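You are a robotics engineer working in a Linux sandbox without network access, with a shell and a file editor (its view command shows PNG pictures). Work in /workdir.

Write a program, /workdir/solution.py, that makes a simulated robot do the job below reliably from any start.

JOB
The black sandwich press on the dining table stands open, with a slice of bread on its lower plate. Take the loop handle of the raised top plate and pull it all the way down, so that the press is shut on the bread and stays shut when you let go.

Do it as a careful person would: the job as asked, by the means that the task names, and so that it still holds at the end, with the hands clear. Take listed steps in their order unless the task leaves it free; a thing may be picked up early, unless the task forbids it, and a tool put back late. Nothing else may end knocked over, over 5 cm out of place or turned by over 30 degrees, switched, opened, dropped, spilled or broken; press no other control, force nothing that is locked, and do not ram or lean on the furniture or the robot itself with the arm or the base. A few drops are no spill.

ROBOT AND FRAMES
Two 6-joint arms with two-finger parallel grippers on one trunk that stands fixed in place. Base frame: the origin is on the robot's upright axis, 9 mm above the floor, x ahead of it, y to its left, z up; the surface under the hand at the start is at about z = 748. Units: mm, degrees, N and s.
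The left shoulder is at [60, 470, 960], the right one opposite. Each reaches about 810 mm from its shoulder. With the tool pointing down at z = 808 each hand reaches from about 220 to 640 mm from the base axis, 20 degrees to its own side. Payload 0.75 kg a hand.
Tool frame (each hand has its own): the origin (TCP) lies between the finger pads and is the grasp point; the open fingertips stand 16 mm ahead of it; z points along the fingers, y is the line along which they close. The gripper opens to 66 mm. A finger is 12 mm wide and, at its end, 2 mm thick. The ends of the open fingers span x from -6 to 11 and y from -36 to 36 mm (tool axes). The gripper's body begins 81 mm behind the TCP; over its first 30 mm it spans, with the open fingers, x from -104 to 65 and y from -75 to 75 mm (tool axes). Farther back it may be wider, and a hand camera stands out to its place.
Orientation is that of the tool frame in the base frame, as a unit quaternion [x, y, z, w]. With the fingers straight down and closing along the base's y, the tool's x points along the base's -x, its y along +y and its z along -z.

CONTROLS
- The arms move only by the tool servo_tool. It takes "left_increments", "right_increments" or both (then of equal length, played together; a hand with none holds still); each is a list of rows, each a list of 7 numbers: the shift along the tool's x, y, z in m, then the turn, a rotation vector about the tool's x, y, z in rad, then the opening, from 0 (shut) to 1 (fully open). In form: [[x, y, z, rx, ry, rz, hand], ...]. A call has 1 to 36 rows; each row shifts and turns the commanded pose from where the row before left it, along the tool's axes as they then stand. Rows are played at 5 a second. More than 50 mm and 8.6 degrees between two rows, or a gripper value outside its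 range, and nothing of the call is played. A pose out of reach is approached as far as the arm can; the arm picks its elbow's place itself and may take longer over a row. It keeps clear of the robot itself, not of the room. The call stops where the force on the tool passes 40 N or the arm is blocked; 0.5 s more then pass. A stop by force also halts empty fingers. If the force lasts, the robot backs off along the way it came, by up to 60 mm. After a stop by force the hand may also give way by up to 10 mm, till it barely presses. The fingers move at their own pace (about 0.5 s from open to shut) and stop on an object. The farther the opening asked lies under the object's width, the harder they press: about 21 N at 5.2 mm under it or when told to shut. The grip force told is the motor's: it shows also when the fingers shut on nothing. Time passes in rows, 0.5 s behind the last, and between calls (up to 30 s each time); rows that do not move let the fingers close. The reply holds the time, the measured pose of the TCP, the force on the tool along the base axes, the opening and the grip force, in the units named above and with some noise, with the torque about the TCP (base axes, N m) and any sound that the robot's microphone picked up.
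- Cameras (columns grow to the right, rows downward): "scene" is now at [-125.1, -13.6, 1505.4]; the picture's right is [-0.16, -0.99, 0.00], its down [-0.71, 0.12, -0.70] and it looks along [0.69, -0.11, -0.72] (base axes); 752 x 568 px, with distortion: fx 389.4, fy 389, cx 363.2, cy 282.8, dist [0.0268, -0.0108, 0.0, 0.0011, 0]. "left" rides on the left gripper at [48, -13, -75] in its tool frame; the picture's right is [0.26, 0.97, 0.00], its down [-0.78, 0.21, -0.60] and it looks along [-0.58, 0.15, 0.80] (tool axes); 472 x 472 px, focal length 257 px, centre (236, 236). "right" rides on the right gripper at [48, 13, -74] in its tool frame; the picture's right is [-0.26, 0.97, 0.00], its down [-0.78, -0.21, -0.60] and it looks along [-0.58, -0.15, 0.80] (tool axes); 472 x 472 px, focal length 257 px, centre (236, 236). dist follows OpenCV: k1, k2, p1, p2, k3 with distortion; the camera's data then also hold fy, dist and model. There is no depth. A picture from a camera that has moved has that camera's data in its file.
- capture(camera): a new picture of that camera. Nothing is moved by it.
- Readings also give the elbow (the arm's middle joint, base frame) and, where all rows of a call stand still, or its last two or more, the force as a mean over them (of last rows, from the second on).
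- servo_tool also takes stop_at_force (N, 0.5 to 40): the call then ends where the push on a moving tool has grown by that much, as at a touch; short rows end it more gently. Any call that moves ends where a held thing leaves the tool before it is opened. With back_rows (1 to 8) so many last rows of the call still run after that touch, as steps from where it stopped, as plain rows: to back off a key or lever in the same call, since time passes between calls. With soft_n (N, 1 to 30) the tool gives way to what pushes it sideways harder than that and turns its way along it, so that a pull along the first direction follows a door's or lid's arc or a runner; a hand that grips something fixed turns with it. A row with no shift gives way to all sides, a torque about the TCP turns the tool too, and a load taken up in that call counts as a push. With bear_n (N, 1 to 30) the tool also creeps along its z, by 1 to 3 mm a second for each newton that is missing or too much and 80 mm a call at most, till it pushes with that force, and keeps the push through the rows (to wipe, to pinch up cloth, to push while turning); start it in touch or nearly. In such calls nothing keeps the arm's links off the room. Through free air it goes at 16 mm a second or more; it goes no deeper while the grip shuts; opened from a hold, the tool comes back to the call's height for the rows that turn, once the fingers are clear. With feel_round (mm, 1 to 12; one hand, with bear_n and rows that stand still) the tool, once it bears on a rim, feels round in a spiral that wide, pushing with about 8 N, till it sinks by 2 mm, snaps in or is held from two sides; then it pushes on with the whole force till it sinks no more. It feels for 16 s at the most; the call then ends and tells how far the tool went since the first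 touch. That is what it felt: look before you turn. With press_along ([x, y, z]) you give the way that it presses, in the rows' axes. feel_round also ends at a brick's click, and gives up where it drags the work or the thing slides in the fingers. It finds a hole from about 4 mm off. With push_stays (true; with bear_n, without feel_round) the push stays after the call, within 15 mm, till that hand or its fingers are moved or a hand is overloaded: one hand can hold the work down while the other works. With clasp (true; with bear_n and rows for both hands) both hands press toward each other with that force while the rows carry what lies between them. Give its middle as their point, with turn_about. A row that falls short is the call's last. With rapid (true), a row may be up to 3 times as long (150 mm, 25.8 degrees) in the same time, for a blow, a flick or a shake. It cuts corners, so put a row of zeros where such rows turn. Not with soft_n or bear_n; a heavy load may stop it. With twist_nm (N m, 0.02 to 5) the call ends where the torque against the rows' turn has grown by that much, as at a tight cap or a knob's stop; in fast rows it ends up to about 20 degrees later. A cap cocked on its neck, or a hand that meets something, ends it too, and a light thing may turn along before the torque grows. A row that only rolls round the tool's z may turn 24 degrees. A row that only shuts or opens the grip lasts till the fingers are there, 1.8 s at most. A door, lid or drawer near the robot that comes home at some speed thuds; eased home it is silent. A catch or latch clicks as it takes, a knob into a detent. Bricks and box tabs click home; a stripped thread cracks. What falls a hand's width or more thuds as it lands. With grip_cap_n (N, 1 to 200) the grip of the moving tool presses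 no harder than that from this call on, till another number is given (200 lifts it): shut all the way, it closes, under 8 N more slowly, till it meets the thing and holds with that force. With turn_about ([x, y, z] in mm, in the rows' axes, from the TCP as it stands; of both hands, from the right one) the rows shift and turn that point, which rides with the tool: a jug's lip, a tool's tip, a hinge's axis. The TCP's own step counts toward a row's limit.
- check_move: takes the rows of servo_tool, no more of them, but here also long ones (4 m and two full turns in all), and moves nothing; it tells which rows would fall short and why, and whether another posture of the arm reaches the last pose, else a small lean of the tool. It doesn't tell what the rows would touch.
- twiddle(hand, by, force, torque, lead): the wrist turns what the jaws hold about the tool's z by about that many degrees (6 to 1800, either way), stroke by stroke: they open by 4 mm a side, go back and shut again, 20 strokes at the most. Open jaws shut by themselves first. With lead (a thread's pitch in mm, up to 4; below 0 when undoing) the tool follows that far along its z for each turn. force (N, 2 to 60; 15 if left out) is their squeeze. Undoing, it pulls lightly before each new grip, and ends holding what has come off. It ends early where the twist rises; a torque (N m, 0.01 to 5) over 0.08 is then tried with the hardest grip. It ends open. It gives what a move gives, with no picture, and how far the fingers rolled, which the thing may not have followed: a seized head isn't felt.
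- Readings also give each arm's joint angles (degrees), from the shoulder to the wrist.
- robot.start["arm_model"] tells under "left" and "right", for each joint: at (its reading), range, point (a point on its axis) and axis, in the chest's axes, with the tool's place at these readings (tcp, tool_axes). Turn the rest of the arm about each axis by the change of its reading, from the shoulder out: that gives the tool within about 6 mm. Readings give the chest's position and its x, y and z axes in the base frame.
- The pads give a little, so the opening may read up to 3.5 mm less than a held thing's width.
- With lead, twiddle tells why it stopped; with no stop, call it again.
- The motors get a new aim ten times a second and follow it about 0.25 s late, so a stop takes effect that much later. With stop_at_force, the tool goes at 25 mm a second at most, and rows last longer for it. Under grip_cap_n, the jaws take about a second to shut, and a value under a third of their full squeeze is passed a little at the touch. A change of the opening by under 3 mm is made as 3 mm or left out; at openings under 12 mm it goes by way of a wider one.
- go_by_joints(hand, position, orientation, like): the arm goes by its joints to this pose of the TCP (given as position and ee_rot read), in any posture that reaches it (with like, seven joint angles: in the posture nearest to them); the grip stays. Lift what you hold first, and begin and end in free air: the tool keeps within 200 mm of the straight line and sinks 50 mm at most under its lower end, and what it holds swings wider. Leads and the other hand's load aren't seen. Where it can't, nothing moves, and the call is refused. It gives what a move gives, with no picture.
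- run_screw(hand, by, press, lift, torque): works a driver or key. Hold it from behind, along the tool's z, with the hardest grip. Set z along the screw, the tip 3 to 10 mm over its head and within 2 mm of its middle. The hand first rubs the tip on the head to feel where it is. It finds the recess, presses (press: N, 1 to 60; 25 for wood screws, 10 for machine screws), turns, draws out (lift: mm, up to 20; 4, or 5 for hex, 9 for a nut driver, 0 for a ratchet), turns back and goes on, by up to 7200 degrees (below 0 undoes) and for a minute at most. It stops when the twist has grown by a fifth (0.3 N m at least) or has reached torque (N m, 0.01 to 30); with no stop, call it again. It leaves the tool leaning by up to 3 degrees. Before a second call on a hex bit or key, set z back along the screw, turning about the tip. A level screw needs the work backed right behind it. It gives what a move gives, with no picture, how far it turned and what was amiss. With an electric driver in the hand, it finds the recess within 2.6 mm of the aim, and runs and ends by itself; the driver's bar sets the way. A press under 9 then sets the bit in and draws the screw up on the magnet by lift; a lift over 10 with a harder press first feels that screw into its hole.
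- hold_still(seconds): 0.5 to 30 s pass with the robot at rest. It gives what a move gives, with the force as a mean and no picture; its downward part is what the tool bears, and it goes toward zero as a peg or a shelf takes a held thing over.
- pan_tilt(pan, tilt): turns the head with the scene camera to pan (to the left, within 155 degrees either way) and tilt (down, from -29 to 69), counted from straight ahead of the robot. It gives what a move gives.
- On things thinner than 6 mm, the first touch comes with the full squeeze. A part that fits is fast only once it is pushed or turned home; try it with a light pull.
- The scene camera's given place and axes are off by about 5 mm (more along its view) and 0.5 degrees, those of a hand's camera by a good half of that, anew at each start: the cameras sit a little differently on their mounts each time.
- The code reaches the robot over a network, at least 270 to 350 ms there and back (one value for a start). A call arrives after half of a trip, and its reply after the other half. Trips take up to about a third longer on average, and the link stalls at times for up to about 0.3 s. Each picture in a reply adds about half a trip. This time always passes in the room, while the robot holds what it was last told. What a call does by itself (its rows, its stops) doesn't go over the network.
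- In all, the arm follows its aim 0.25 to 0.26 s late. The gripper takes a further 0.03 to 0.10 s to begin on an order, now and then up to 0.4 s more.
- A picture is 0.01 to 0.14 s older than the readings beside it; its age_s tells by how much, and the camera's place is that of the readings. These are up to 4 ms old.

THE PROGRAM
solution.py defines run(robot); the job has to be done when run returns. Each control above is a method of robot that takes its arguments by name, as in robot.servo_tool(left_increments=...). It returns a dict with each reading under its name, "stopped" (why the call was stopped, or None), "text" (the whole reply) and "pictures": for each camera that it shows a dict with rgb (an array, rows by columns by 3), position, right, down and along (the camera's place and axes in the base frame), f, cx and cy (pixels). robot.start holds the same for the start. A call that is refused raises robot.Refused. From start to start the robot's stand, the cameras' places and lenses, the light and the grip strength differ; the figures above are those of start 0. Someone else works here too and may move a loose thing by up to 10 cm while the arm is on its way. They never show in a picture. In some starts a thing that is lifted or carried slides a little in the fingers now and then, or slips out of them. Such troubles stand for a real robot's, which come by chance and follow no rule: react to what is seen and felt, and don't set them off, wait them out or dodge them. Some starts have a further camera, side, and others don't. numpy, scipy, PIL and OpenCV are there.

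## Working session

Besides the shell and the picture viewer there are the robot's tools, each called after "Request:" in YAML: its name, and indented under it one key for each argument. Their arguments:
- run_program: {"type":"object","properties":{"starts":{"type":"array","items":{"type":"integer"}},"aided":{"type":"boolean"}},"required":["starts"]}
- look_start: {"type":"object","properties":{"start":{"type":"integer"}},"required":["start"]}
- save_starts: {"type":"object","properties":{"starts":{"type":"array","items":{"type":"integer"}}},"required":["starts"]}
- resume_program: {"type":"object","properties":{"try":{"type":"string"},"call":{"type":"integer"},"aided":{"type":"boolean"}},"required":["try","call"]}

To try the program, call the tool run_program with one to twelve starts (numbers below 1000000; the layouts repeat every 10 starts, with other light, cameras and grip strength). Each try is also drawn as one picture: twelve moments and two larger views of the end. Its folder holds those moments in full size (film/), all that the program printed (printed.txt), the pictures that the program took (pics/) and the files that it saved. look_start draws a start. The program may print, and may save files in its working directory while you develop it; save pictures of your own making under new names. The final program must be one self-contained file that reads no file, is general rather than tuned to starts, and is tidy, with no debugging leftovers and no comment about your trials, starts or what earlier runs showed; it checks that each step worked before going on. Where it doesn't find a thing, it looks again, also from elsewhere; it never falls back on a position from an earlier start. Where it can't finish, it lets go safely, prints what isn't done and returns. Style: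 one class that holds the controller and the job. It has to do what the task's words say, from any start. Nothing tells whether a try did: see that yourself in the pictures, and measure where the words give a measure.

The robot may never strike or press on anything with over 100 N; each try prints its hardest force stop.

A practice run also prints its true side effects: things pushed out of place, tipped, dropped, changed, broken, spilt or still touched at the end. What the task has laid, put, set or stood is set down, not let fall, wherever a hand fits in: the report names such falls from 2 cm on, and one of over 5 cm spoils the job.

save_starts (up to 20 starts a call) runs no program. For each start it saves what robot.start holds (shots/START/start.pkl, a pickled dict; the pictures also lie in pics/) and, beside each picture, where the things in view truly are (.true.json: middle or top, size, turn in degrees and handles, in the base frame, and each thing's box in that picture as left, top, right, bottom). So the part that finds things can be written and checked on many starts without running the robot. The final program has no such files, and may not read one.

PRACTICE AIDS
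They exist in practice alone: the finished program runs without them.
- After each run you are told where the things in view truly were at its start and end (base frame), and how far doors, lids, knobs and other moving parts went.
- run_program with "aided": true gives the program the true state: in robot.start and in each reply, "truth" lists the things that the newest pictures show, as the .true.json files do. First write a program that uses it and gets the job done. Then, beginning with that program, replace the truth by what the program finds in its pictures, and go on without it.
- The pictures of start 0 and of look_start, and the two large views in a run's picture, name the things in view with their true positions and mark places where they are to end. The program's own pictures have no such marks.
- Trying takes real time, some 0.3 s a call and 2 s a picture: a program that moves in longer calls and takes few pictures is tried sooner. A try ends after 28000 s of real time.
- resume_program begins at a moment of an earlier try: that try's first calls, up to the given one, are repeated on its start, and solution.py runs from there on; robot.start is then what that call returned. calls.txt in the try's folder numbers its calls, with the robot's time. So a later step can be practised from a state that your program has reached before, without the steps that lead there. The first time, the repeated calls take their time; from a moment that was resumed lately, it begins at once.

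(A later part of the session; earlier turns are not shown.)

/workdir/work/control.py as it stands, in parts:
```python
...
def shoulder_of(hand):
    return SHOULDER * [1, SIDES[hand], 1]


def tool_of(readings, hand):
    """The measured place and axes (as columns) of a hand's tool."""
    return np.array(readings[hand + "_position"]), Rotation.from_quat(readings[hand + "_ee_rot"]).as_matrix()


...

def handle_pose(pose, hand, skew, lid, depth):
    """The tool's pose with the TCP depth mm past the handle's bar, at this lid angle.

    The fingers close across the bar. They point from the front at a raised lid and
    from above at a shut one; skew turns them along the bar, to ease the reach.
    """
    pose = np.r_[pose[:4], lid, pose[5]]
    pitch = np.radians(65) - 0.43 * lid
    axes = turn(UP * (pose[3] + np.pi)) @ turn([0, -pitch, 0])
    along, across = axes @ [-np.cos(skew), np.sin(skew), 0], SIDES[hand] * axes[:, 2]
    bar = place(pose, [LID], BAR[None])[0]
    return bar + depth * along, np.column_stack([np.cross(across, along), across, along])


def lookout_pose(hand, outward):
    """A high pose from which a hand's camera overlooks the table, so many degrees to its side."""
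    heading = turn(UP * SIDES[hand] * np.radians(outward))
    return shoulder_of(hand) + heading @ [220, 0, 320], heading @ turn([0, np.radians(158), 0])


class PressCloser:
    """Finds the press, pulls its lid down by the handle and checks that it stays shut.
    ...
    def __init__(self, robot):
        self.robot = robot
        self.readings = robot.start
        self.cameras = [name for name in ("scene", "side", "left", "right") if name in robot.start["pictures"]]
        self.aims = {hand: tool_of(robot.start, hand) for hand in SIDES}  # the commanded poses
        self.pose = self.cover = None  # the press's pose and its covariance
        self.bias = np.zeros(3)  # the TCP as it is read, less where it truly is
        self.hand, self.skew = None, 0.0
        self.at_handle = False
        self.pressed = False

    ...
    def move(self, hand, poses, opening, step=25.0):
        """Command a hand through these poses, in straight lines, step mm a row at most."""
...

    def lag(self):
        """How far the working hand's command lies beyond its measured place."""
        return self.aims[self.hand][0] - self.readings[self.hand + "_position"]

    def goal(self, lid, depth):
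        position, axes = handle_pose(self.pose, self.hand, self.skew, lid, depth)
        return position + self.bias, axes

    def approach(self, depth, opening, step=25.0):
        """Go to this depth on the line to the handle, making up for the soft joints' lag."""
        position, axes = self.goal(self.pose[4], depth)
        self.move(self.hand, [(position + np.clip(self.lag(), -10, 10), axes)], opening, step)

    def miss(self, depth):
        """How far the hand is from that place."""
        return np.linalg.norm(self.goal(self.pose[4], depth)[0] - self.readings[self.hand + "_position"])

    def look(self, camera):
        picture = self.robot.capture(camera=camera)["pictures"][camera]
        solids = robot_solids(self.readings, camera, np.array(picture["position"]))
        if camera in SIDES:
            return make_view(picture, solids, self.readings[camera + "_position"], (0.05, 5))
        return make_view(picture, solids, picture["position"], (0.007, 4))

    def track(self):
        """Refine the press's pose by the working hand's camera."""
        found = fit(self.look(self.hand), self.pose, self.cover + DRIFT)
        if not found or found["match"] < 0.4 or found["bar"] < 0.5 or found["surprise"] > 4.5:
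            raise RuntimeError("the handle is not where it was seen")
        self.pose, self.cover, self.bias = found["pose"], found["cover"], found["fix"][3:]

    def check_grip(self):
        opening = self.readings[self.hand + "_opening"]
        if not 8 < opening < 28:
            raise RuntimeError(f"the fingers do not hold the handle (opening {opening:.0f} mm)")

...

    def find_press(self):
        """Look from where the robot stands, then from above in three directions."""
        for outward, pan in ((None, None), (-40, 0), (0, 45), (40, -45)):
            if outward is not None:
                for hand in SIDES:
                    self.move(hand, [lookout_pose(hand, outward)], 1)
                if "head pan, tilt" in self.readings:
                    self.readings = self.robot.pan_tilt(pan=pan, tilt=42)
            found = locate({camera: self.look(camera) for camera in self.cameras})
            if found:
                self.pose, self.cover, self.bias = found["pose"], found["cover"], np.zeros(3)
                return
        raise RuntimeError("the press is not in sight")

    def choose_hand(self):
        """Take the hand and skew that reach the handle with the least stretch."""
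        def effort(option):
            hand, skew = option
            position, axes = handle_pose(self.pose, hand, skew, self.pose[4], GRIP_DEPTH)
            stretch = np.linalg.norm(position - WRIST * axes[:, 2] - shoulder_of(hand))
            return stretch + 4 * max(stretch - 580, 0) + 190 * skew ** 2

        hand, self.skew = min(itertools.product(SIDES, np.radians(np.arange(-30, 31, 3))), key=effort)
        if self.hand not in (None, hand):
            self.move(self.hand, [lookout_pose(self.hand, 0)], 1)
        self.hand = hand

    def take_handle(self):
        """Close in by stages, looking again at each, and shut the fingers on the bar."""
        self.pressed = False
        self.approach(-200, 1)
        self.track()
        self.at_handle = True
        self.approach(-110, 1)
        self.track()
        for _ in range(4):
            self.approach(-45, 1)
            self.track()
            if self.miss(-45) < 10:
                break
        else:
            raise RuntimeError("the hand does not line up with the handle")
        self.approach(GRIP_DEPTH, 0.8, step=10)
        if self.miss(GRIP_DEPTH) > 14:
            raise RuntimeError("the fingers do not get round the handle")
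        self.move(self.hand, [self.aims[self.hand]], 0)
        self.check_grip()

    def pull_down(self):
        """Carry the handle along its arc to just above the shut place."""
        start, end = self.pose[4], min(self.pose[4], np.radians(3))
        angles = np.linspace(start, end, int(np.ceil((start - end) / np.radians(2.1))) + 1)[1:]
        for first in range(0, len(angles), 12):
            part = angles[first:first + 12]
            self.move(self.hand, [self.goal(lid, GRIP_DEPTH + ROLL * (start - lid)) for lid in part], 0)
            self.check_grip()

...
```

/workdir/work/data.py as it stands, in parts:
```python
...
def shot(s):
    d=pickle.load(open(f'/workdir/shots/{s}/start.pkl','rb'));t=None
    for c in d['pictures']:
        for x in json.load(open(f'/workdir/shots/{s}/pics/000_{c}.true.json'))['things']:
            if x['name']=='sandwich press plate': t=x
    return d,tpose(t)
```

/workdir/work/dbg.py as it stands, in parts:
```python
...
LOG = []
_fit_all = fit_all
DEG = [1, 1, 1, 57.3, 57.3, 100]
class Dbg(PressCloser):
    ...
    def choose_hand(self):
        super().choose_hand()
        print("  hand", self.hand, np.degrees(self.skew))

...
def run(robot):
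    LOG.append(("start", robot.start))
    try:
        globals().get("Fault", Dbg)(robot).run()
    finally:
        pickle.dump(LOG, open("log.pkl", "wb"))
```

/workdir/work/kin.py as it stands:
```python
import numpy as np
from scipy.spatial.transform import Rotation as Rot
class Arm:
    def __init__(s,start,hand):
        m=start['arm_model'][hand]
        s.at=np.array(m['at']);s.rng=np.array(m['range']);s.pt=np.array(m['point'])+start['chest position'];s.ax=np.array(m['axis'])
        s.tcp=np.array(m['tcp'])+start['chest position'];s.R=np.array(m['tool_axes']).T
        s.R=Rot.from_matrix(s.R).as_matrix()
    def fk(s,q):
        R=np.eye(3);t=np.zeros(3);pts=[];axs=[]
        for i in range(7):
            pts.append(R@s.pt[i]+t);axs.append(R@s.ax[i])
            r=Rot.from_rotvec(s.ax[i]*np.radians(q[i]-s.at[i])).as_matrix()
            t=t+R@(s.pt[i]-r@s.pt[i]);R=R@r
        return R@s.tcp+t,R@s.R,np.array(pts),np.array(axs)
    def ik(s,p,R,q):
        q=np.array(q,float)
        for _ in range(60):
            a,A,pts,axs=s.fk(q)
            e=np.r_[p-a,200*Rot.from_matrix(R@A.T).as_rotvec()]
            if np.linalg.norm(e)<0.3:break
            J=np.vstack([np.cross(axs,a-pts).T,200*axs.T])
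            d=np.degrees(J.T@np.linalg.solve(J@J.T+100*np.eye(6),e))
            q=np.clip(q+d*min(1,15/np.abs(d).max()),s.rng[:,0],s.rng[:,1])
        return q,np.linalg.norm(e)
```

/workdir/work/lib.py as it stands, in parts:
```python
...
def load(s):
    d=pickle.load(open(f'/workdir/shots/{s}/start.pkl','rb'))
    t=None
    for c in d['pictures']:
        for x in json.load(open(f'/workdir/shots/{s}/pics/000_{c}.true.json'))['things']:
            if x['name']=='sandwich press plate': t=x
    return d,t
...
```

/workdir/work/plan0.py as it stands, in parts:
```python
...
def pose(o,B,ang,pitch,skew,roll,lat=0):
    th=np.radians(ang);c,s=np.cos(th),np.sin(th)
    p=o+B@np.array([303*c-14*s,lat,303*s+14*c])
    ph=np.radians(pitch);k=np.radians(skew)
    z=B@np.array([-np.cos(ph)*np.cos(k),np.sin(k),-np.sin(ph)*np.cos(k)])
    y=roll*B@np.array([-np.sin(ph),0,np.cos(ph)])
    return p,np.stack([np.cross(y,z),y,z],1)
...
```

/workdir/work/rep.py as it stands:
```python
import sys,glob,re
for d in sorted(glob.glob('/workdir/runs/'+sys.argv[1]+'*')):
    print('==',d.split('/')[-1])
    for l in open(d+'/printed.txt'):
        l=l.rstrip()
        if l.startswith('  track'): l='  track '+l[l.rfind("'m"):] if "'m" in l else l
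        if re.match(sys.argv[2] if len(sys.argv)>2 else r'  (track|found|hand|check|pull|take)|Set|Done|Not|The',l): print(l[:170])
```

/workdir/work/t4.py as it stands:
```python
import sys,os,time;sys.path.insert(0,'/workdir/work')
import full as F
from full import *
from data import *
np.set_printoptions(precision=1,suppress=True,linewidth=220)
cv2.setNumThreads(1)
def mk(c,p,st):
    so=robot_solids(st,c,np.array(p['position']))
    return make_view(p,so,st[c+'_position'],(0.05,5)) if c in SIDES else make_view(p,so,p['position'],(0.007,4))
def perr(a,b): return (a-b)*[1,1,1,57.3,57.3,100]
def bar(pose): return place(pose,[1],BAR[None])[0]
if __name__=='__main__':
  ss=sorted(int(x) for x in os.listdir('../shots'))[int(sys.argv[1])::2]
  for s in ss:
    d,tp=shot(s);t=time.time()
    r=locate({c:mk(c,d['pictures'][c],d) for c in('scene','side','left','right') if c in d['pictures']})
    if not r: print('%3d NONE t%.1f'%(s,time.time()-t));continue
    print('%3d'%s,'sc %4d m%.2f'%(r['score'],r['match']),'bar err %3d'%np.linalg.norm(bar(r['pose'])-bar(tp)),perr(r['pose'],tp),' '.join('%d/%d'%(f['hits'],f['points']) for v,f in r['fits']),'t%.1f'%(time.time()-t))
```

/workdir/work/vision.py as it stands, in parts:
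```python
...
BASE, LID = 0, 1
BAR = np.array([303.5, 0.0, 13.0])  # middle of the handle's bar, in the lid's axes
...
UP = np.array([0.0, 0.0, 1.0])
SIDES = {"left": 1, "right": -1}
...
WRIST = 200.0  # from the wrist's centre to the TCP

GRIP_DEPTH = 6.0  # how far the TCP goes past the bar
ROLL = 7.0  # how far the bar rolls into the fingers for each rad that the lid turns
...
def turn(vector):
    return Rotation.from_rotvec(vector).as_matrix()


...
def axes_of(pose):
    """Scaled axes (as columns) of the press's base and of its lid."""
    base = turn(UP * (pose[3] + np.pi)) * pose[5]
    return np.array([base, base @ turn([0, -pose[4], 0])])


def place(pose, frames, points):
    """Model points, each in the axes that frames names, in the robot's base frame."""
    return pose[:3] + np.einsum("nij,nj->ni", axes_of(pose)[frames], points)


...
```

```bash
cd /workdir/work; python3 - <<'E'
import pickle,glob,numpy as np
from kin import Arm
np.set_printoptions(precision=2,suppress=True,linewidth=220)
for d in sorted(glob.glob('../runs/004_*')+glob.glob('../runs/009_*')+glob.glob('../runs/010_*')):
    log=pickle.load(open(d+'/log.pkl','rb'));st=log[0][1]
    R=[r for k,r in log if 'clock' in r]
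    h=min(('left','right'),key=lambda h:min(r[h+'_opening'] for r in R))
    A=Arm(st,h)
    r=next(r for r in R if 50<r[h+'_opening']<56)
    a,_,pts,axs=A.fk(r[h+'_joint angles'])
    J=np.vstack([np.cross(axs,a-pts).T/1000,axs.T])
    tau=J.T@np.r_[r[h+'_force'],r[h+'_torque']]
    print(d[8:],h[0],'|F| %.1f'%np.linalg.norm(r[h+'_force']),'stretch %.0f'%np.linalg.norm(pts[5]-pts[1]),np.round(r[h+'_joint angles']),'tau',tau, 'max|F| %.1f'%max(np.linalg.norm(x[h+'_force']) for x in R))
E
```

```text
004_start20 r |F| 25.6 stretch 580 [ 43.  40.   0.  45. -51.  44. -30.] tau [-2.24  0.09  0.    3.56  0.28  3.58 -0.08] max|F| 25.6
004_start22 r |F| 27.8 stretch 576 [ 34.  38.   0.  47. -44.  38. -38.] tau [-2.75  0.94  0.    4.58  0.27  3.73 -0.06] max|F| 27.8
004_start23 r |F| 34.9 stretch 593 [ 44.  44.   0.  35. -45.  46. -38.] tau [-3.42  0.89  0.    4.45  0.16  5.   -0.04] max|F| 34.9
004_start24 l |F| 24.6 stretch 545 [-11.  27.   0.  63.  -0.  22. -92.] tau [0.63 0.88 0.   5.06 0.1  2.79 0.03] max|F| 24.6
004_start25 r |F| 17.6 stretch 470 [  1.  11.   0.  89. -66.  37.  -9.] tau [-1.77 -0.4   0.    4.04  0.84  2.71  0.05] max|F| 21.5
004_start26 l |F| 25.8 stretch 575 [ 27.  38.   0.  48. -31.  31. -52.] tau [-1.62  0.67  0.    4.17  0.08  3.03 -0.08] max|F| 26.7
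004_start27 r |F| 17.0 stretch 509 [ 41.  19.   0.  77. -56.  31. -24.] tau [-0.86  0.4   0.    4.04  0.48  2.47 -0.09] max|F| 19.3
004_start28 r |F| 7.2 stretch 599 [-37.  46.   0.  28.   0.  38. -89.] tau [-1.12 -1.64  0.   -0.21 -0.11  0.65  0.06] max|F| 36.2
004_start29 l |F| 22.5 stretch 542 [ 32.  28.   0.  64. -50.  32. -30.] tau [-1.45 -0.67  0.    3.85  0.4   3.   -0.03] max|F| 22.5
009_start0 r |F| 25.6 stretch 574 [ 42.  37.   0.  48. -50.  40. -30.] tau [-2.22 -0.4   0.    3.43  0.27  3.21 -0.05] max|F| 25.6
009_start10 r |F| 25.0 stretch 573 [ 41.  37.   0.  49. -47.  39. -33.] tau [-2.26 -0.17  0.    3.54  0.23  3.12 -0.06] max|F| 25.0
009_start142 r |F| 30.1 stretch 582 [ 35.  39.   0.  43. -42.  39. -41.] tau [-2.89  1.14  0.    4.71  0.21  4.07 -0.07] max|F| 30.1
010_start30 r |F| 22.2 stretch 573 [ 42.  37.   0.  49. -49.  40. -31.] tau [-1.44  0.23  0.    3.42  0.35  2.9  -0.05] max|F| 25.7
010_start31 r |F| 25.6 stretch 556 [ 34.  32.   0.  58. -46.  31. -34.] tau [-1.7   0.34  0.    4.53  0.38  2.99 -0.06] max|F| 25.6
010_start32 r |F| 30.5 stretch 579 [ 34.  38.   0.  45. -41.  39. -41.] tau [-2.69  0.85  0.    4.78  0.27  4.1  -0.03] max|F| 30.5
010_start33 r |F| 31.0 stretch 573 [ 41.  36.   0.  49. -35.  32. -44.] tau [-2.13  1.16  0.    5.37  0.26  3.87 -0.05] max|F| 31.0
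010_start34 l |F| 23.8 stretch 547 [ -12.   28.    0.   62.    9.   23. -102.] tau [ 0.17  1.73  0.    5.41 -0.07  2.89  0.03] max|F| 23.8
010_start35 r |F| 17.9 stretch 467 [ -0.   9.   0.  90. -65.  34. -10.] tau [-1.25 -0.53  0.    4.05  0.89  2.45  0.11] max|F| 24.7
010_start36 l |F| 30.6 stretch 588 [ 27.  43.   0.  39. -27.  34. -56.] tau [-1.55  1.09  0.    4.44  0.08  3.64 -0.07] max|F| 32.8
010_start37 r |F| 19.2 stretch 529 [ 40.  20.   0.  70. -37.  38. -40.] tau [-0.56  0.63  0.    4.59  0.48  3.24 -0.08] max|F| 22.5
010_start38 r |F| 36.0 stretch 598 [-35.  45.   0.  30.  -3.  37. -87.] tau [-0.85  2.61  0.    5.34 -0.09  4.48 -0.01] max|F| 38.2
010_start39 l |F| 21.9 stretch 541 [ 33.  28.   0.  65. -51.  32. -29.] tau [-2.17 -0.5   0.    3.87  0.31  3.12 -0.06] max|F| 25.8
```

```bash
cd /workdir/work; python3 - <<'E'
s=open('control.py').read()
a=s.index('def handle_pose');b=s.index('def lookout_pose')
s=s[:a]+'''def handle_pose(pose, hand, slant, lid, depth):
    """The tool's pose with the TCP depth mm past the handle's bar, at this lid angle.

    The fingers close across the bar. They point from the front at a raised lid and
    from above at a shut one, and more steeply from afar, which keeps the wrist bent.
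    slant holds their turn along the bar and how fast they level as the lid rises.
    """
    skew, levelling = slant
    pitch = np.radians(65) - (levelling - max(-depth, 0) * (levelling - LEVELLING) / 200) * lid
    axes = turn(UP * (pose[3] + np.pi)) @ turn([0, -pitch, 0])
    along, across = axes @ [-np.cos(skew), np.sin(skew), 0], SIDES[hand] * axes[:, 2]
    bar = place(np.r_[pose[:4], lid, pose[5]], [LID], BAR[None])[0]
    return bar + depth * along, np.column_stack([np.cross(across, along), across, along])


'''+s[b:]
s=s.replace('self.hand, self.skew = None, 0.0','self.hand = self.slant = None')
s=s.replace('handle_pose(self.pose, self.hand, self.skew, lid, depth)','handle_pose(self.pose, self.hand, self.slant, lid, depth)')
a=s.index('    def choose_hand');b=s.index('    def pull_down')
s=s[:a]+'''    def choose_hand(self):
        """Take the hand and slant that spare the arm a full stretch, where it reads false forces."""
        def effort(option):
            hand, (skew, levelling) = option
            position, axes = handle_pose(self.pose, *option, self.pose[4], GRIP_DEPTH)
            stretch = np.linalg.norm(position - WRIST * axes[:, 2] - shoulder_of(hand))
            return stretch + 2 * max(stretch - 545, 0) + 400 * skew ** 2 + 350 * levelling

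        slants = itertools.product(np.radians(np.arange(-24, 25, 3)), LEVELLING + np.arange(7) * 0.02)
        hand, self.slant = min(itertools.product(SIDES, slants), key=effort)
        if self.hand not in (None, hand):
            self.move(self.hand, [lookout_pose(self.hand, 0)], 1)
        self.hand = hand

    def take_handle(self):
        """Close in by stages, looking again at each, and shut the fingers on the bar.

        The hand always comes in forwards, so that it trails its command by a steady amount.
        """
        self.pressed = False
        self.close_in(-200)
        self.at_handle = True
        for _ in range(3):
            self.close_in(-110)
            self.close_in(-45)
            if (np.abs(self.miss(-45)) < [30, 12, 25]).all():
                break
        else:
            raise RuntimeError("the hand does not line up with the handle")
        position, axes = self.goal(self.pose[4], GRIP_DEPTH)
        trail = self.aims[self.hand][0] - tool_of(self.readings, self.hand)[0]
        self.move(self.hand, [(position + np.clip(trail, -10, 10), axes)], 0.8, step=10)
        if (np.abs(self.miss(GRIP_DEPTH)) > [30, 14, 14]).any():
            raise RuntimeError("the fingers do not get round the handle")
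        self.move(self.hand, [self.aims[self.hand]], 0)
        self.check_grip()

'''+s[b:]
a=s.index('    def lag(self)');b=s.index('    def look(self')
s=s[:a]+'''    def goal(self, lid, depth):
        """The working hand's pose at the handle, as its readings would give it."""
        position, axes = handle_pose(self.pose, self.hand, self.slant, lid, depth)
        return position + self.bias, axes

    def miss(self, depth):
        """How far that hand is from its place at this depth, along the tool's axes."""
        position, axes = self.goal(self.pose[4], depth)
        return (position - tool_of(self.readings, self.hand)[0]) @ axes

'''+s[b:]
s=s.replace('''    def track(self):
        """Refine the press's pose by the working hand's camera."""
''','''    def close_in(self, depth):
        """Go to this depth before the handle and refine the press's pose by the hand's camera."""
        self.move(self.hand, [self.goal(self.pose[4], depth)], 1)
''')
open('control.py','w').write(s)
v=open('vision.py').read()
v=v.replace("GRIP_DEPTH = 6.0","LEVELLING = 0.43  # how far the fingers usually level for each rad that the lid is raised\nGRIP_DEPTH = 6.0")
open('vision.py','w').write(v)
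d=open('dbg.py').read()
a=d.index('    def track(self)');b=d.index('    def find_press')
d=d[:a]+'''    def close_in(self, depth):
        global fit
        def spy(*a):
            f = _fit(*a)
            print("  track", f and (f["pose"] * DEG), f and f["fix"] * np.repeat([57.3, 1], 3), f and "'m%.2f n%d b%.2f s%.1f" % (f["match"], f["hits"], f["bar"], f["surprise"]))
            return f
        fit = spy
        try:
            super().close_in(depth)
        finally:
            fit = _fit

    def miss(self, depth):
        m = super().miss(depth)
        print("  miss", depth, m)
        return m

'''+d[b:]
d=d.replace('_fit_all = fit_all','_fit_all, _fit = fit_all, fit').replace('np.degrees(self.skew))','round(np.degrees(self.slant[0])), round(65 - 100 * self.slant[1]))')
d=d.replace('''        pickle.dump(LOG, open("log.pkl", "wb"))''','''        pickle.dump(LOG, open("log.pkl", "wb"))
        sys.stdout = OUT
        open("dbg.txt", "w").write(BUF.getvalue())
        F = max(np.linalg.norm(r[h + "_force"]) for k, r in LOG if k == "move" for h in SIDES)
        print("maxF %.0f" % F, *[l.strip()[:110] for l in BUF.getvalue().split("\\n") if l.startswith(("  hand", "  check", "  found")) or l[:1].isalpha()], sep=" | ")''')
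d=d.replace('''    LOG.append(("start", robot.start))''','''    import io, sys
    OUT, BUF = sys.stdout, io.StringIO()
    sys.stdout = BUF
    LOG.append(("start", robot.start))''')
open('dbg.py','w').write(d)
r=open('rep.py').read().replace('printed.txt','dbg.txt').replace('track|found','track|miss|found');open('rep.py','w').write(r)
E
cat vision.py control.py > full.py
cat > t5.py <<'E'
from t4 import *
from kin import Arm
class Fake:
    def __init__(s,st): s.start=st
def sim(st,pose):
    c=PressCloser(Fake(st));c.pose=pose;c.choose_hand();h=c.hand;A=Arm(st,h)
    q=np.array(st[h+'_joint angles']);p,R=c.aims[h];a0=pose[4]
    way=[c.goal(a0,d) for d in(-200,-110,-45,6)]+[c.goal(a,6+7*(a0-a)) for a in np.linspace(a0,0,48)]
    way.append((way[-1][0]-190*way[-1][1][:,2],way[-1][1]));way.append(lookout_pose(h,-40))
    Q=[q];E=0;S=[]
    for g,G in way:
        sp=Rotation.from_matrix(R.T@G).as_rotvec();n=int(np.ceil(max(np.linalg.norm(g-p)/25,np.linalg.norm(sp)/.105,1)))
        for i in range(1,n+1):
            pp,RR=p+(g-p)*i/n,R@turn(sp*i/n);q,e=A.ik(pp,RR,q);Q.append(q);E=max(E,e);S.append(np.linalg.norm(pp-200*RR[:,2]-shoulder_of(h)))
        p,R=g,G
    Q=np.array(Q)
    return '%s sk %3d pitch %2d stretch %3d..%3d err %4.1f J2 %4d %3d J5 %4d %3d J6min %3d J7 %4d %3d rate %3d'%(h[0],round(np.degrees(c.slant[0])),round(65-100*c.slant[1]),min(S),max(S),E,Q[:,1].min(),Q[:,1].max(),Q[:,4].min(),Q[:,4].max(),Q[:,5].min(),Q[:,6].min(),Q[:,6].max(),np.abs(np.diff(Q,axis=0)).max())
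if __name__=='__main__':
  for s in range(10):
    d,tp=shot(s);print(s,sim(d,tp))
  d=shot(0)[0]
  for x,y,yaw in itertools.product((565,650),(0,250,400,470,560),(-6,6)):
    print(x,y,yaw,sim(d,np.array([x,y,825,np.radians(yaw),1.745,1])))
E
python3 t5.py
```

```text
0 r sk -18 pitch 10 stretch 369..547 err  0.3 J2  -28  33 J5  -80   0 J6min  26 J7  -15  20 rate   6
1 r sk -12 pitch 10 stretch 358..545 err  0.3 J2  -27  33 J5  -80   0 J6min  28 J7  -17  14 rate   6
2 r sk -15 pitch 10 stretch 339..548 err  0.3 J2  -28  33 J5  -79   0 J6min  22 J7  -22  13 rate   6
3 r sk -18 pitch 10 stretch 370..561 err  0.3 J2  -28  36 J5  -74   0 J6min  25 J7  -20  14 rate   6
4 l sk  -3 pitch 22 stretch 228..545 err  0.3 J2  -43  26 J5  -19  23 J6min   9 J7 -128   0 rate  15
5 r sk  -9 pitch 22 stretch 323..525 err  0.3 J2  -26  14 J5  -67   0 J6min  37 J7  -10  33 rate   6
6 l sk  12 pitch 10 stretch 305..550 err  0.3 J2  -30  34 J5  -75   0 J6min  17 J7  -33   1 rate   7
7 r sk  -6 pitch 22 stretch 347..537 err  0.1 J2  -27  22 J5  -48   0 J6min  29 J7  -34   1 rate   6
8 r sk  -3 pitch 10 stretch 274..570 err  0.3 J2  -39  38 J5   -5   1 J6min   9 J7  -86   0 rate   6
9 l sk   9 pitch 20 stretch 333..543 err  0.2 J2  -28  28 J5  -61   0 J6min  28 J7  -24  15 rate   6
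565 0 -6 l sk  15 pitch 10 stretch 385..597 err  0.3 J2  -27  50 J5  -63   0 J6min  26 J7  -34   3 rate  10
565 0 6 r sk -15 pitch 10 stretch 385..597 err  0.3 J2  -27  50 J5  -63   0 J6min  26 J7  -34   3 rate  10
565 250 -6 l sk   3 pitch 22 stretch 215..525 err  0.3 J2  -39  16 J5  -55   0 J6min  19 J7  -41   7 rate  11
565 250 6 l sk   6 pitch 22 stretch 273..525 err  0.3 J2  -31  17 J5  -60   0 J6min  27 J7  -25  19 rate   7
565 400 -6 l sk   0 pitch 22 stretch 136..525 err  0.3 J2  -64   7 J5  -36   0 J6min   5 J7  -82   0 rate  22
565 400 6 l sk   3 pitch 22 stretch 165..525 err  0.3 J2  -49   8 J5  -61   0 J6min  17 J7  -48  11 rate  16
565 470 -6 l sk   0 pitch 22 stretch 139..525 err  0.3 J2  -60   7 J5  -18  59 J6min  11 J7 -170   0 rate  25
565 470 6 l sk   0 pitch 22 stretch 139..525 err  0.3 J2  -60   7 J5  -59   0 J6min  11 J7  -65   0 rate  25
565 560 -6 l sk  -3 pitch 22 stretch 178..525 err 63.8 J2  -52   9 J5  -14  58 J6min  19 J7 -175   0 rate  15
565 560 6 l sk   0 pitch 22 stretch 142..525 err  0.3 J2  -61   8 J5  -20  54 J6min   7 J7 -158   0 rate  27
650 0 -6 l sk  15 pitch 10 stretch 409..656 err 52.6 J2  -25  57 J5  -41   0 J6min  25 J7  -55   2 rate  22
650 0 6 r sk -15 pitch 10 stretch 409..656 err 52.8 J2  -25  57 J5  -41   0 J6min  24 J7  -55   2 rate  22
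650 250 -6 l sk   6 pitch 12 stretch 261..544 err  0.3 J2  -34  31 J5  -55   0 J6min  11 J7  -54   0 rate   8
650 250 6 l sk   9 pitch 12 stretch 304..546 err  0.3 J2  -29  31 J5  -69   0 J6min  20 J7  -30   0 rate   6
650 400 -6 l sk   0 pitch 22 stretch 211..533 err  0.3 J2  -43  24 J5  -24   0 J6min   6 J7  -87   0 rate  12
650 400 6 l sk   3 pitch 22 stretch 231..534 err  0.3 J2  -37  25 J5  -48   0 J6min  13 J7  -57   0 rate  11
650 470 -6 l sk   0 pitch 22 stretch 214..530 err  0.3 J2  -44  24 J5  -17  44 J6min   9 J7 -149   0 rate  16
650 470 6 l sk   0 pitch 22 stretch 214..530 err  0.3 J2  -42  24 J5  -44   0 J6min   9 J7  -69   0 rate  14
650 560 -6 l sk  -3 pitch 22 stretch 240..537 err  0.3 J2  -42  25 J5  -14  49 J6min  15 J7 -171   0 rate  15
650 560 6 l sk   0 pitch 22 stretch 215..536 err  0.3 J2  -44  25 J5  -20  24 J6min   7 J7 -121   0 rate  15
```

```bash
cd /workdir/work; python3 - <<'E'
s=open('control.py').read()
a=s.index('def handle_pose');b=s.index('def lookout_pose')
s=s[:a]+'''def handle_pose(pose, grasp, lid, depth):
    """The tool's pose with the TCP depth mm past the handle's bar, at this lid angle.

    The fingers close across the bar. They point from the front at a raised lid and
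    from above at a shut one, and more steeply from afar, which keeps the wrist bent.
    grasp: which way up the hand is, its turn along the bar, and its levelling.
    """
    roll, skew, levelling = grasp
    pitch = np.radians(65) - np.interp(depth, [-200, 0], [LEVELLING, levelling]) * lid
    axes = turn(UP * (pose[3] + np.pi)) @ turn([0, -pitch, 0])
    along, across = axes @ [-np.cos(skew), np.sin(skew), 0], roll * axes[:, 2]
    bar = place(np.r_[pose[:4], lid, pose[5]], [LID], BAR[None])[0]
    return bar + depth * along, np.column_stack([np.cross(across, along), across, along])


'''+s[b:]
s=s.replace('self.hand = self.slant = None','self.hand = self.grasp = None')
s=s.replace('handle_pose(self.pose, self.hand, self.slant, lid, depth)','handle_pose(self.pose, self.grasp, lid, depth)')
a=s.index('    def choose_hand');b=s.index('    def take_handle')
s=s[:a]+'''    def choose_hand(self):
        """Take the hand and grasp that spare the arm a full stretch, where it reads false forces."""
        options = []
        for hand in SIDES:
            shoulder = shoulder_of(hand)
            roll = 1 if (self.pose[:3] - shoulder) @ axes_of(self.pose)[BASE][:, 1] > 0 else -1
            for skew, extra in itertools.product(np.radians(np.arange(-24, 25, 3)), np.linspace(0, 0.12, 7)):
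                grasp = (roll, skew, LEVELLING + extra)
                position, axes = handle_pose(self.pose, grasp, self.pose[4], GRIP_DEPTH)
                stretch = np.linalg.norm(position - WRIST * axes[:, 2] - shoulder)
                options.append((stretch + 2 * max(stretch - 545, 0) + 400 * skew ** 2 + 350 * extra, hand, grasp))
        _, hand, grasp = min(options)
        if self.hand and (hand, grasp[0]) != (self.hand, self.grasp[0]):
            self.move(self.hand, [lookout_pose(self.hand, 0)], 1)
        self.hand, self.grasp = hand, grasp

'''+s[b:]
open('control.py','w').write(s)
d=open('dbg.py').read()
d=d.replace('round(np.degrees(self.slant[0])), round(65 - 100 * self.slant[1]))','self.grasp[0], round(np.degrees(self.grasp[1])), round(65 - 100 * self.grasp[2]))')
open('dbg.py','w').write(d)
t=open('t5.py').read().replace('c.slant[0]','c.grasp[1]').replace('c.slant[1]','c.grasp[2]');open('t5.py','w').write(t)
E
cat vision.py control.py > full.py; python3 t5.py | head -22
cat > faultA.py <<'E'


class Fault(Dbg):
    stops = [60, 40, 20, 8]

    def pull_down(self):
        if not self.stops:
            return super().pull_down()
        start, end = self.pose[4], np.radians(self.stops[0])
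        self.stops = self.stops[1:]
        if start < end:
            return super().pull_down()
        self.move(self.hand, [self.goal(lid, GRIP_DEPTH + ROLL * (start - lid)) for lid in np.linspace(start, end, 16)[1:]], 0)
        raise RuntimeError("test release at %d" % round(np.degrees(end)))
E
cat full.py dbg.py faultA.py > ../solution.py
```

```text
0 r sk -18 pitch 10 stretch 369..547 err  0.3 J2  -28  33 J5  -80   0 J6min  26 J7  -15  20 rate   6
1 r sk -12 pitch 10 stretch 358..545 err  0.3 J2  -27  33 J5  -80   0 J6min  28 J7  -17  14 rate   6
2 r sk -15 pitch 10 stretch 339..548 err  0.3 J2  -28  33 J5  -79   0 J6min  22 J7  -22  13 rate   6
3 r sk -18 pitch 10 stretch 370..561 err  0.3 J2  -28  36 J5  -74   0 J6min  25 J7  -20  14 rate   6
4 l sk  -3 pitch 22 stretch 228..545 err  0.3 J2  -48  26 J5    0  27 J6min   9 J7    0  77 rate   9
5 r sk  -9 pitch 22 stretch 323..525 err  0.3 J2  -26  14 J5  -67   0 J6min  37 J7  -10  33 rate   6
6 l sk  12 pitch 10 stretch 305..550 err  0.3 J2  -30  34 J5  -75   0 J6min  17 J7  -33   1 rate   7
7 r sk  -6 pitch 22 stretch 347..537 err  0.1 J2  -27  22 J5  -48   0 J6min  29 J7  -34   1 rate   6
8 r sk  -3 pitch 10 stretch 274..570 err  0.3 J2  -39  38 J5   -5   1 J6min   9 J7  -86   0 rate   6
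9 l sk   9 pitch 20 stretch 333..543 err  0.2 J2  -28  28 J5  -61   0 J6min  28 J7  -24  15 rate   6
565 0 -6 l sk  15 pitch 10 stretch 385..597 err  0.3 J2  -27  50 J5  -63   0 J6min  26 J7  -34   3 rate  10
565 0 6 r sk -15 pitch 10 stretch 385..597 err  0.3 J2  -27  50 J5  -63   0 J6min  26 J7  -34   3 rate  10
565 250 -6 l sk   3 pitch 22 stretch 215..525 err  0.3 J2  -39  16 J5  -55   0 J6min  19 J7  -41   7 rate  11
565 250 6 l sk   6 pitch 22 stretch 273..525 err  0.3 J2  -31  17 J5  -60   0 J6min  27 J7  -25  19 rate   7
565 400 -6 l sk   0 pitch 22 stretch 136..525 err  0.3 J2  -64   7 J5  -36   0 J6min   5 J7  -82   0 rate  22
565 400 6 l sk   3 pitch 22 stretch 165..525 err  0.3 J2  -49   8 J5  -61   0 J6min  17 J7  -48  11 rate  16
565 470 -6 l sk   0 pitch 22 stretch 139..525 err  0.3 J2  -61   7 J5    0  59 J6min  11 J7    0  65 rate  25
565 470 6 l sk   0 pitch 22 stretch 139..525 err  0.3 J2  -60   7 J5  -59   0 J6min  11 J7  -65   0 rate  25
565 560 -6 l sk  -3 pitch 22 stretch 178..525 err  0.3 J2  -54   9 J5    0  59 J6min  19 J7  -14  42 rate  14
565 560 6 l sk   0 pitch 22 stretch 142..525 err  0.3 J2  -63   8 J5    0  54 J6min   8 J7    0  72 rate  27
650 0 -6 l sk  15 pitch 10 stretch 409..656 err 52.6 J2  -25  57 J5  -41   0 J6min  25 J7  -55   2 rate  22
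650 0 6 r sk -15 pitch 10 stretch 409..656 err 52.8 J2  -25  57 J5  -41   0 J6min  24 J7  -55   2 rate  22
```

Request:
run_program:
  starts: [33,34,35,38]

```text
start 33: the program ran to its end; ended at 56 s after 39 calls; force stops 0; side effects: none; picture: runs/011_start33/film.png
truly, at the start (base frame, mm): sandwich press plate middle [613.0, -62.0, 963.0], turned to 100.0 degrees (shut 0.0, open 100.0); fruit bowl middle [540.0, 457.0, 941.0], turned -57.0 degrees
truly, at the end (base frame, mm): sandwich press plate middle [426.0, -54.0, 852.0], turned to 0.7 degrees (shut 0.0, open 100.0); sandwich press middle [449.0, -55.0, 791.0], turned -92.0 degrees; fruit bowl middle [540.0, 457.0, 941.0], turned -57.0 degrees
truly, parts that move: sandwich press plate turns from 0 (shut) to 100 (open) degrees: 100 at the start, -0 to 100 on the way, 0.7 at the end; sandwich press switch turns from -7 (shut) to 7 (open) degrees: -7 at the start, -7 to -7 on the way, -7 at the end
maxF 25 | found [576.9 -67.9 820.1  -1.5 101.2  98.9] | hand right -1 -18 10 | Setback: test release at 60. | found [575.  -67.5 821.8  -1.8   2.4 101.9] | hand right -1 -12 22 | check [569.3 -58.3 827.4  -1.8   2.  102.2] sc 197 m0.82 ['101/125', '74/76', '57/81'] | Done: the press is shut and the hands are clear.

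start 34: the program ran to its end; ended at 68 s after 51 calls; force stops 0; side effects: none; picture: runs/011_start34/film.png
truly, at the start (base frame, mm): sandwich press plate middle [696.0, 596.0, 968.0], turned to 100.0 degrees (shut 0.0, open 100.0); sandwich press switch middle [405.0, 463.0, 790.0], turned to -7.0 degrees (shut -7.0, open 7.0); slice of bread middle [516.0, 582.0, 827.0]; thick envelope middle [298.0, -810.0, 885.0], turned 85.0 degrees; thick envelope middle [300.0, -807.0, 877.0], turned 96.0 degrees; thick envelope middle [293.0, -797.0, 861.0], turned 99.0 degrees; sandwich press middle [534.0, 583.0, 795.0], turned -86.0 degrees; thick envelope middle [294.0, -807.0, 865.0], turned 105.0 degrees; thick envelope middle [300.0, -822.0, 881.0], turned 86.0 degrees; thick envelope middle [312.0, -812.0, 869.0], turned 84.0 degrees
truly, at the end (base frame, mm): sandwich press plate middle [510.0, 581.0, 856.0], turned to 0.5 degrees (shut 0.0, open 100.0); sandwich press middle [533.0, 583.0, 795.0], turned -86.0 degrees; thick envelope middle [298.0, -810.0, 885.0], turned 85.0 degrees; thick envelope middle [300.0, -807.0, 877.0], turned 96.0 degrees; thick envelope middle [293.0, -797.0, 861.0], turned 99.0 degrees; thick envelope middle [294.0, -807.0, 865.0], turned 105.0 degrees; thick envelope middle [300.0, -822.0, 881.0], turned 86.0 degrees; thick envelope middle [312.0, -812.0, 869.0], turned 84.0 degrees
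truly, parts that move: sandwich press plate turns from 0 (shut) to 100 (open) degrees: 100 at the start, -0 to 100 on the way, 0.5 at the end; sandwich press switch turns from -7 (shut) to 7 (open) degrees: -7 at the start, -7 to -7 on the way, -7 at the end
maxF 23 | found [661.1 599.  831.1   5.   99.5 100.6] | hand left -1 -3 18 | Setback: test release at 60. | found [668.1 598.6 828.    5.5   0.7 102.2] | hand left -1 -3 22 | check [658.7 592.7 832.6   4.8   0.4 101.9] sc 293 m0.87 ['153/177', '92/107', '82/91'] | Done: the press is shut and the hands are clear.

start 35: the program ran to its end; ended at 58 s after 40 calls; force stops 0; side effects: none; picture: runs/011_start35/film.png
truly, at the start (base frame, mm): sandwich press plate middle [601.0, -549.0, 962.0], turned to 100.0 degrees (shut 0.0, open 100.0); sandwich press switch middle [319.0, -399.0, 784.0], turned to -7.0 degrees (shut -7.0, open 7.0); slice of bread middle [480.0, -414.0, 821.0]; sandwich press middle [492.0, -428.0, 790.0], turned -138.0 degrees
truly, at the end (base frame, mm): sandwich press plate middle [477.0, -405.0, 851.0], turned to 0.7 degrees (shut 0.0, open 100.0); sandwich press middle [491.0, -423.0, 790.0], turned -140.0 degrees
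truly, parts that move: sandwich press plate turns from 0 (shut) to 100 (open) degrees: 100 at the start, -0 to 100 on the way, 0.7 at the end; sandwich press switch turns from -7 (shut) to 7 (open) degrees: -7 at the start, -7 to -7 on the way, -7 at the end
maxF 23 | found [ 568.4 -518.1  824.1  -48.8  101.    98.7] | hand right -1 -9 22 | Setback: test release at 60. | found [ 568.3 -519.8  826.6  -50.4    1.   100. ] | hand right -1 -15 22 | check [ 580.2 -521.6  832.8  -50.3    0.2  100. ] sc 235 m0.90 ['95/108', '101/115', '59/60'] | Done: the press is shut and the hands are clear.

start 38: the program ran to its end; ended at 58 s after 41 calls; force stops 0; side effects: none; picture: runs/011_start38/film.png
truly, at the start (base frame, mm): sandwich press plate middle [623.0, -891.0, 971.0], turned to 100.0 degrees (shut 0.0, open 100.0); sandwich press switch middle [323.0, -781.0, 793.0], turned to -7.0 degrees (shut -7.0, open 7.0)
truly, at the end (base frame, mm): sandwich press plate middle [480.0, -770.0, 860.0], turned to 0.7 degrees (shut 0.0, open 100.0); sandwich press switch middle [322.0, -779.0, 793.0], turned to -7.0 degrees (shut -7.0, open 7.0); sandwich press middle [498.0, -785.0, 799.0], turned -130.0 degrees
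truly, parts that move: sandwich press plate turns from 0 (shut) to 100 (open) degrees: 100 at the start, -0 to 100 on the way, 0.7 at the end; sandwich press switch turns from -7 (shut) to 7 (open) degrees: -7 at the start, -7 to -7 on the way, -7 at the end
maxF 31 | found [ 594.4 -859.2  825.5  -40.5   99.9  100.7] | hand right -1 -3 10 | Setback: test release at 60. | found [ 589.1 -857.8  833.2  -40.3    5.5  101.8] | hand right -1 -3 22 | check [ 595.6 -864.1  825.6  -40.4    1.6  102.6] sc 213 m0.84 ['118/122', '69/100', '60/73'] | Done: the press is shut and the hands are clear.
```

```bash
cd /workdir; cut -c1-200 runs/011_start34/dbg.txt; python3 work/rep.py 011_start3[358]; grep -ih "thud\|sound\|click" runs/011*/dbg.txt | cut -c1-250
```

```text
  found [661.1 599.  831.1   5.   99.5 100.6]
  hand left -1 -3 18
  close_in     t 10.6 l [ 538.1  578.8 1208.4] lag [ 2.9 -0.7 -2.8] F [-2.3, 0.7, 4.4] op 66.0  
  track [660.8 596.  828.6   4.8  99.8 100.6] [ 2.4  2.2 -2.4  0.  -1.4 -1.4] 'm0.92 n163 b0.92 s1.6
  close_in     t 12.7 l [ 620.1  586.8 1161.2] lag [ 3.1 -1.2  2.8] F [-13.4, -4.5, -4.8] op 66.0  
  track [658.9 590.9 828.    4.6  99.9 100.6] [ 3.1  2.1 -1.8 -0.8 -2.6 -0.6] 'm0.91 n193 b0.87 s1.7
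  close_in     t 14.7 l [ 679.6  588.9 1136.1] lag [ 1.6 -1.   4.2] F [-16.4, -2.8, -3.6] op 66.0  
  track [656.5 584.2 828.1   4.4 100.  100.5] [ 4.1  1.5 -0.7 -1.2 -3.9 -0.1] 'm0.91 n230 b0.98 s2.1
  miss -45 [ 8.9 -3.7 -3.7]
  take_handle  t 17.0 l [ 728.   587.3 1124.8] lag [-0.1 -2.3  3.7] F [-21.3, -3.9, -7.7] op 53.0  
  miss 6.0 [ 1.1  1.1 -1.6]
  take_handle  t 18.2 l [ 729.9  586.  1120.2] lag [-2.  -1.   8.3] F [-11.1, -2.8, 0.2] op 18.6  
  pull_down    t 22.0 l [ 527.   572.1 1085.7] lag [-3.9 -1.4  6.4] F [12.2, 3.2, 3.3] op 16.6  
Setback: test release at 60.
  let_go       t 23.0 l [ 526.6  572.1 1085.2] lag [0.4 0.  0.5] F [5.3, 0.9, 8.1] op 16.4  
  let_go       t 24.6 l [ 526.7  571.8 1085.2] lag [0.3 0.3 0.5] F [1.9, -0.3, 3.5] op 46.6  
  let_go       t 26.6 l [ 474.4  564.8 1121.8] lag [-2.9 -0.6  5.8] F [12.6, 1.4, 4.6] op 46.0  
  let_go       t 28.4 l [ 379.   551.2 1189.6] lag [-2.7 -0.6  9.8] F [2.5, -2.1, -7.8] op 66.0  ['heard: thud']
  found [668.1 598.6 828.    5.5   0.7 102.2]
  hand left -1 -3 22
  close_in     t 36.5 l [ 278.5  550.9 1027.9] lag [-2.9 -0.5 -2.4] F [10.0, 2.7, 5.3] op 66.0  
  track [666.8 596.7 826.4   5.3   0.4 102.1] [ 3.   1.3 -3.5 -1.4 -0.6 -1.8] 'm0.87 n167 b0.99 s1.9
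  close_in     t 38.6 l [310.5 559.4 943.6] lag [ 0.3 -2.1 -4.2] F [-0.2, 1.7, 7.1] op 66.0  
  track [662.5 595.5 830.1   4.9   0.4 101.9] [ 1.5  0.3 -3.9 -2.4 -0.1  3.3] 'm0.90 n173 b1.00 s2.0
  close_in     t 40.6 l [334.8 566.8 892.3] lag [-1.5 -1.8 -2.6] F [1.0, 1.4, 7.6] op 66.0  
  track [660.5 593.2 833.2   4.5   0.5 101.6] [ 0.8  0.5 -3.9 -1.1 -0.5  3.7] 'm0.93 n204 b1.00 s1.8
  miss -45 [ 1.8  1.2 -2. ]
  take_handle  t 43.2 l [352.9 567.4 846.3] lag [ 0.1 -0.1 -1.5] F [-4.2, 1.1, 4.8] op 53.0  
  miss 6.0 [-1.6 -2.  -0.2]
  take_handle  t 44.4 l [353.7 567.3 846.3] lag [-0.7  0.  -1.5] F [-1.1, 4.2, 3.8] op 18.6  
  press_home   t 45.4 l [354.1 567.3 843.8] lag [-1.1  0.  -3. ] F [-4.8, 1.9, 11.5] op 18.5  
  press_home   t 46.4 l [354.1 566.8 840.5] lag [-1.1  0.5 -3.7] F [-8.1, 0.2, 14.2] op 18.2  
  press_home   t 47.4 l [355.1 567.3 837.8] lag [-2.1  0.  -5. ] F [-8.4, -0.7, 15.6] op 18.0  
  press_home   t 48.4 l [356.6 567.6 835. ] lag [-3.6 -0.3 -6.2] F [-7.2, 0.0, 15.3] op 17.5  
  press_home   t 49.4 l [358.  567.9 832.8] lag [-5.  -0.6 -8. ] F [-5.5, 1.3, 13.9] op 16.8  
  press_home   t 50.4 l [359.2 568.2 830.4] lag [-6.2 -0.9 -9.6] F [-5.5, -0.4, 15.1] op 16.2  
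  press_home   t 51.4 l [360.8 568.7 827.8] lag [ -7.8  -1.4 -11. ] F [-5.2, 1.5, 14.8] op 15.4  
  press_home   t 52.5 l [362.3 568.9 825.5] lag [ -9.3  -1.6 -12.7] F [-7.1, -0.2, 13.6] op 14.8  
  press_home   t 53.5 l [363.7 569.2 823.3] lag [-10.7  -1.9 -14.5] F [-7.4, -0.4, 13.8] op 14.3  
  press_home   t 54.5 l [365.4 569.2 821. ] lag [-12.4  -1.9 -16.2] F [-8.4, -0.1, 13.9] op 13.7  
  press_home   t 55.5 l [366.7 568.9 819.2] lag [-13.7  -1.6 -18.4] F [-5.7, -3.2, 13.3] op 13.3  
  press_home   t 56.7 l [369.3 569.6 815.9] lag [-16.3  -2.3 -19.1] F [-3.7, -3.5, 12.2] op 12.4  
  press_home   t 57.7 l [371.1 569.7 814.2] lag [-18.1  -2.4 -21.4] F [0.5, -4.2, 13.4] op 12.0  
  press_home   t 58.7 l [373.3 569.4 811.2] lag [-20.3  -2.1 -22.4] F [8.4, -5.0, 12.1] op 10.8  
  press_home   t 59.7 l [375.1 569.9 809.8] lag [-22.1  -2.6 -25. ] F [2.0, -11.5, 20.1] op 9.6  
  let_go       t 61.2 l [370.6 569.4 807.2] lag [4.5 0.5 2.6] F [-9.7, -2.8, 3.4] op 10.4  
  let_go       t 62.8 l [370.7 569.  807.2] lag [4.4 0.9 2.6] F [-1.0, 0.4, 1.8] op 46.6  
  let_go       t 64.8 l [348.1 563.9 869.6] lag [-2.4  0.   3.4] F [11.3, 3.0, -6.2] op 46.6  
  let_go       t 66.6 l [295.1 552.4 974.9] lag [0.2 1.3 6.6] F [1.9, -1.1, -8.7] op 65.5  
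  check [658.7 592.7 832.6   4.8   0.4 101.9] sc 293 m0.87 ['153/177', '92/107', '82/91']
Done: the press is shut and the hands are clear.
== 011_start33
  found [576.9 -67.9 820.1  -1.5 101.2  98.9]
  hand right -1 -18 10
  track 'm0.69 n114 b0.93 s3.7
  track 'm0.70 n129 b0.94 s2.4
  track 'm0.73 n130 b0.90 s2.2
  miss -45 [-2.9 -1.3  1.4]
  take_handle  t 17.0 r [ 626.7  -56.7 1127.7] lag [ 0.6 -0.9  5.5] F [-18.7, -16.9, -3.8] op 53.0
  miss 6.0 [ 1.3 -0.4 -2. ]
  take_handle  t 18.3 r [ 627.7  -56.2 1125.7] lag [-0.4 -1.4  7.5] F [-16.6, -14.0, -1.3] op 19.1
  pull_down    t 22.1 r [ 430.6  -50.1 1092. ] lag [-3.  -3.2  5. ] F [5.0, 12.7, 7.8] op 16.7
Setback: test release at 60.
  found [575.  -67.5 821.8  -1.8   2.4 101.9]
  hand right -1 -12 22
  track 'm0.93 n126 b0.98 s3.1
  track 'm0.66 n69 b1.00 s2.9
  track 'm0.77 n91 b1.00 s2.7
  miss -45 [-5.5  0.8  1.5]
  take_handle  t 43.1 r [257.7 -44.6 848.2] lag [2.1 6.4 2.3] F [-4.7, -14.4, 3.7] op 52.8
  miss 6.0 [-4.3 -3.5 -2.6]
  take_handle  t 44.4 r [262.5 -44.7 848.7] lag [-2.7  6.5  1.8] F [-1.1, -13.6, 2.2] op 20.0
  check [569.3 -58.3 827.4  -1.8   2.  102.2] sc 197 m0.82 ['101/125', '74/76', '57/81']
Done: the press is shut and the hands are clear.
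== 011_start35
  found [ 568.4 -518.1  824.1  -48.8  101.    98.7]
  hand right -1 -9 22
  track 'm0.90 n157 b1.00 s2.5
  track 'm0.84 n157 b1.00 s1.6
  track 'm0.87 n176 b0.95 s1.5
  miss -45 [-2.8 -0.9  0.6]
  take_handle  t 16.9 r [ 617.4 -572.  1127. ] lag [ 2.2 -1.3  2.9] F [-18.4, 1.2, -5.2] op 53.0
  miss 6.0 [-0.9 -0.9 -0.3]
  take_handle  t 18.2 r [ 618.9 -571.9 1122.7] lag [ 0.7 -1.4  7.2] F [-9.6, 0.4, 0.2] op 18.4
  pull_down    t 22.1 r [ 487.8 -425.6 1092.3] lag [-1.3  6.1  4.5] F [7.2, -1.9, 2.6] op 16.3
Setback: test release at 60.
  found [ 568.3 -519.8  826.6  -50.4    1.   100. ]
  hand right -1 -15 22
  track 'm0.96 n105 b1.00 s2.5
  track 'm0.83 n81 b1.00 s1.8
  track 'm0.77 n77 b1.00 s1.2
  miss -45 [3.8 1.1 4.1]
  take_handle  t 44.0 r [ 388.3 -292.9  847.2] lag [-1.9 -2.8 -4.4] F [1.7, 3.5, 6.7] op 53.0
  miss 6.0 [ 2.  -0.2 -0.8]
  take_handle  t 45.2 r [ 386.8 -289.3  845. ] lag [-0.4 -6.4 -2.2] F [-0.4, 5.6, 3.3] op 18.2
  check [ 580.2 -521.6  832.8  -50.3    0.2  100. ] sc 235 m0.90 ['95/108', '101/115', '59/60']
Done: the press is shut and the hands are clear.
== 011_start38
  found [ 594.4 -859.2  825.5  -40.5   99.9  100.7]
  hand right -1 -3 10
  track 'm0.90 n144 b1.00 s1.2
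  track 'm0.78 n158 b0.99 s1.3
  track 'm0.77 n162 b0.99 s1.2
  miss -45 [-4.4 -5.9 -2. ]
  take_handle  t 16.7 r [ 652.9 -895.1 1131.1] lag [ 0.9 -0.   5.7] F [-27.0, 13.5, -7.0] op 53.1
  miss 6.0 [0.5 1.4 0.8]
  take_handle  t 17.9 r [ 654.4 -895.5 1126.3] lag [-0.6  0.4 10.5] F [-10.1, 4.8, -0.9] op 17.6
  pull_down    t 21.8 r [ 496.5 -771.1 1091.5] lag [-0.9  7.8  6.5] F [9.9, -10.2, 2.4] op 15.5
Setback: test release at 60.
  found [ 589.1 -857.8  833.2  -40.3    5.5  101.8]
  hand right -1 -3 22
  track 'm0.96 n136 b1.00 s2.1
  track 'm0.98 n108 b1.00 s1.4
  track 'm0.80 n103 b1.00 s2.1
  miss -45 [-16.7   1.1  11.9]
  take_handle  t 43.6 r [ 358.8 -656.   847.9] lag [ 3.8 -1.   0.4] F [-11.3, 4.6, 3.1] op 53.1
  miss 6.0 [ 0.7 -6.8 -2.5]
  take_handle  t 44.9 r [ 363.4 -659.4  850.8] lag [-0.8  2.4 -2.5] F [-3.9, -0.7, 2.2] op 18.2
  pull_down    t 45.9 r [ 363.4 -659.1  850.7] lag [-1.6 -0.5 -1.2] F [-1.0, 2.6, -2.9] op 18.1
  check [ 595.6 -864.1  825.6  -40.4    1.6  102.6] sc 213 m0.84 ['118/122', '69/100', '60/73']
Done: the press is shut and the hands are clear.
  let_go       t 28.4 r [ 278.9  -99.3 1175.9] lag [-2.6 -6.6 11.9] F [3.3, 7.9, 0.7] op 65.8  ['heard: thud']
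  let_go       t 28.4 l [ 379.   551.2 1189.6] lag [-2.7 -0.6  9.8] F [2.5, -2.1, -7.8] op 66.0  ['heard: thud']
  let_go       t 28.4 r [ 371.8 -332.7 1201.9] lag [-2.  -2.9  9. ] F [-0.7, -3.6, -9.3] op 66.0  ['heard: thud']
  let_go       t 28.4 r [ 371.3 -677.4 1188.6] lag [-4.4  2.2  3.4] F [8.3, -6.5, 6.7] op 65.9  ['heard: thud']
```

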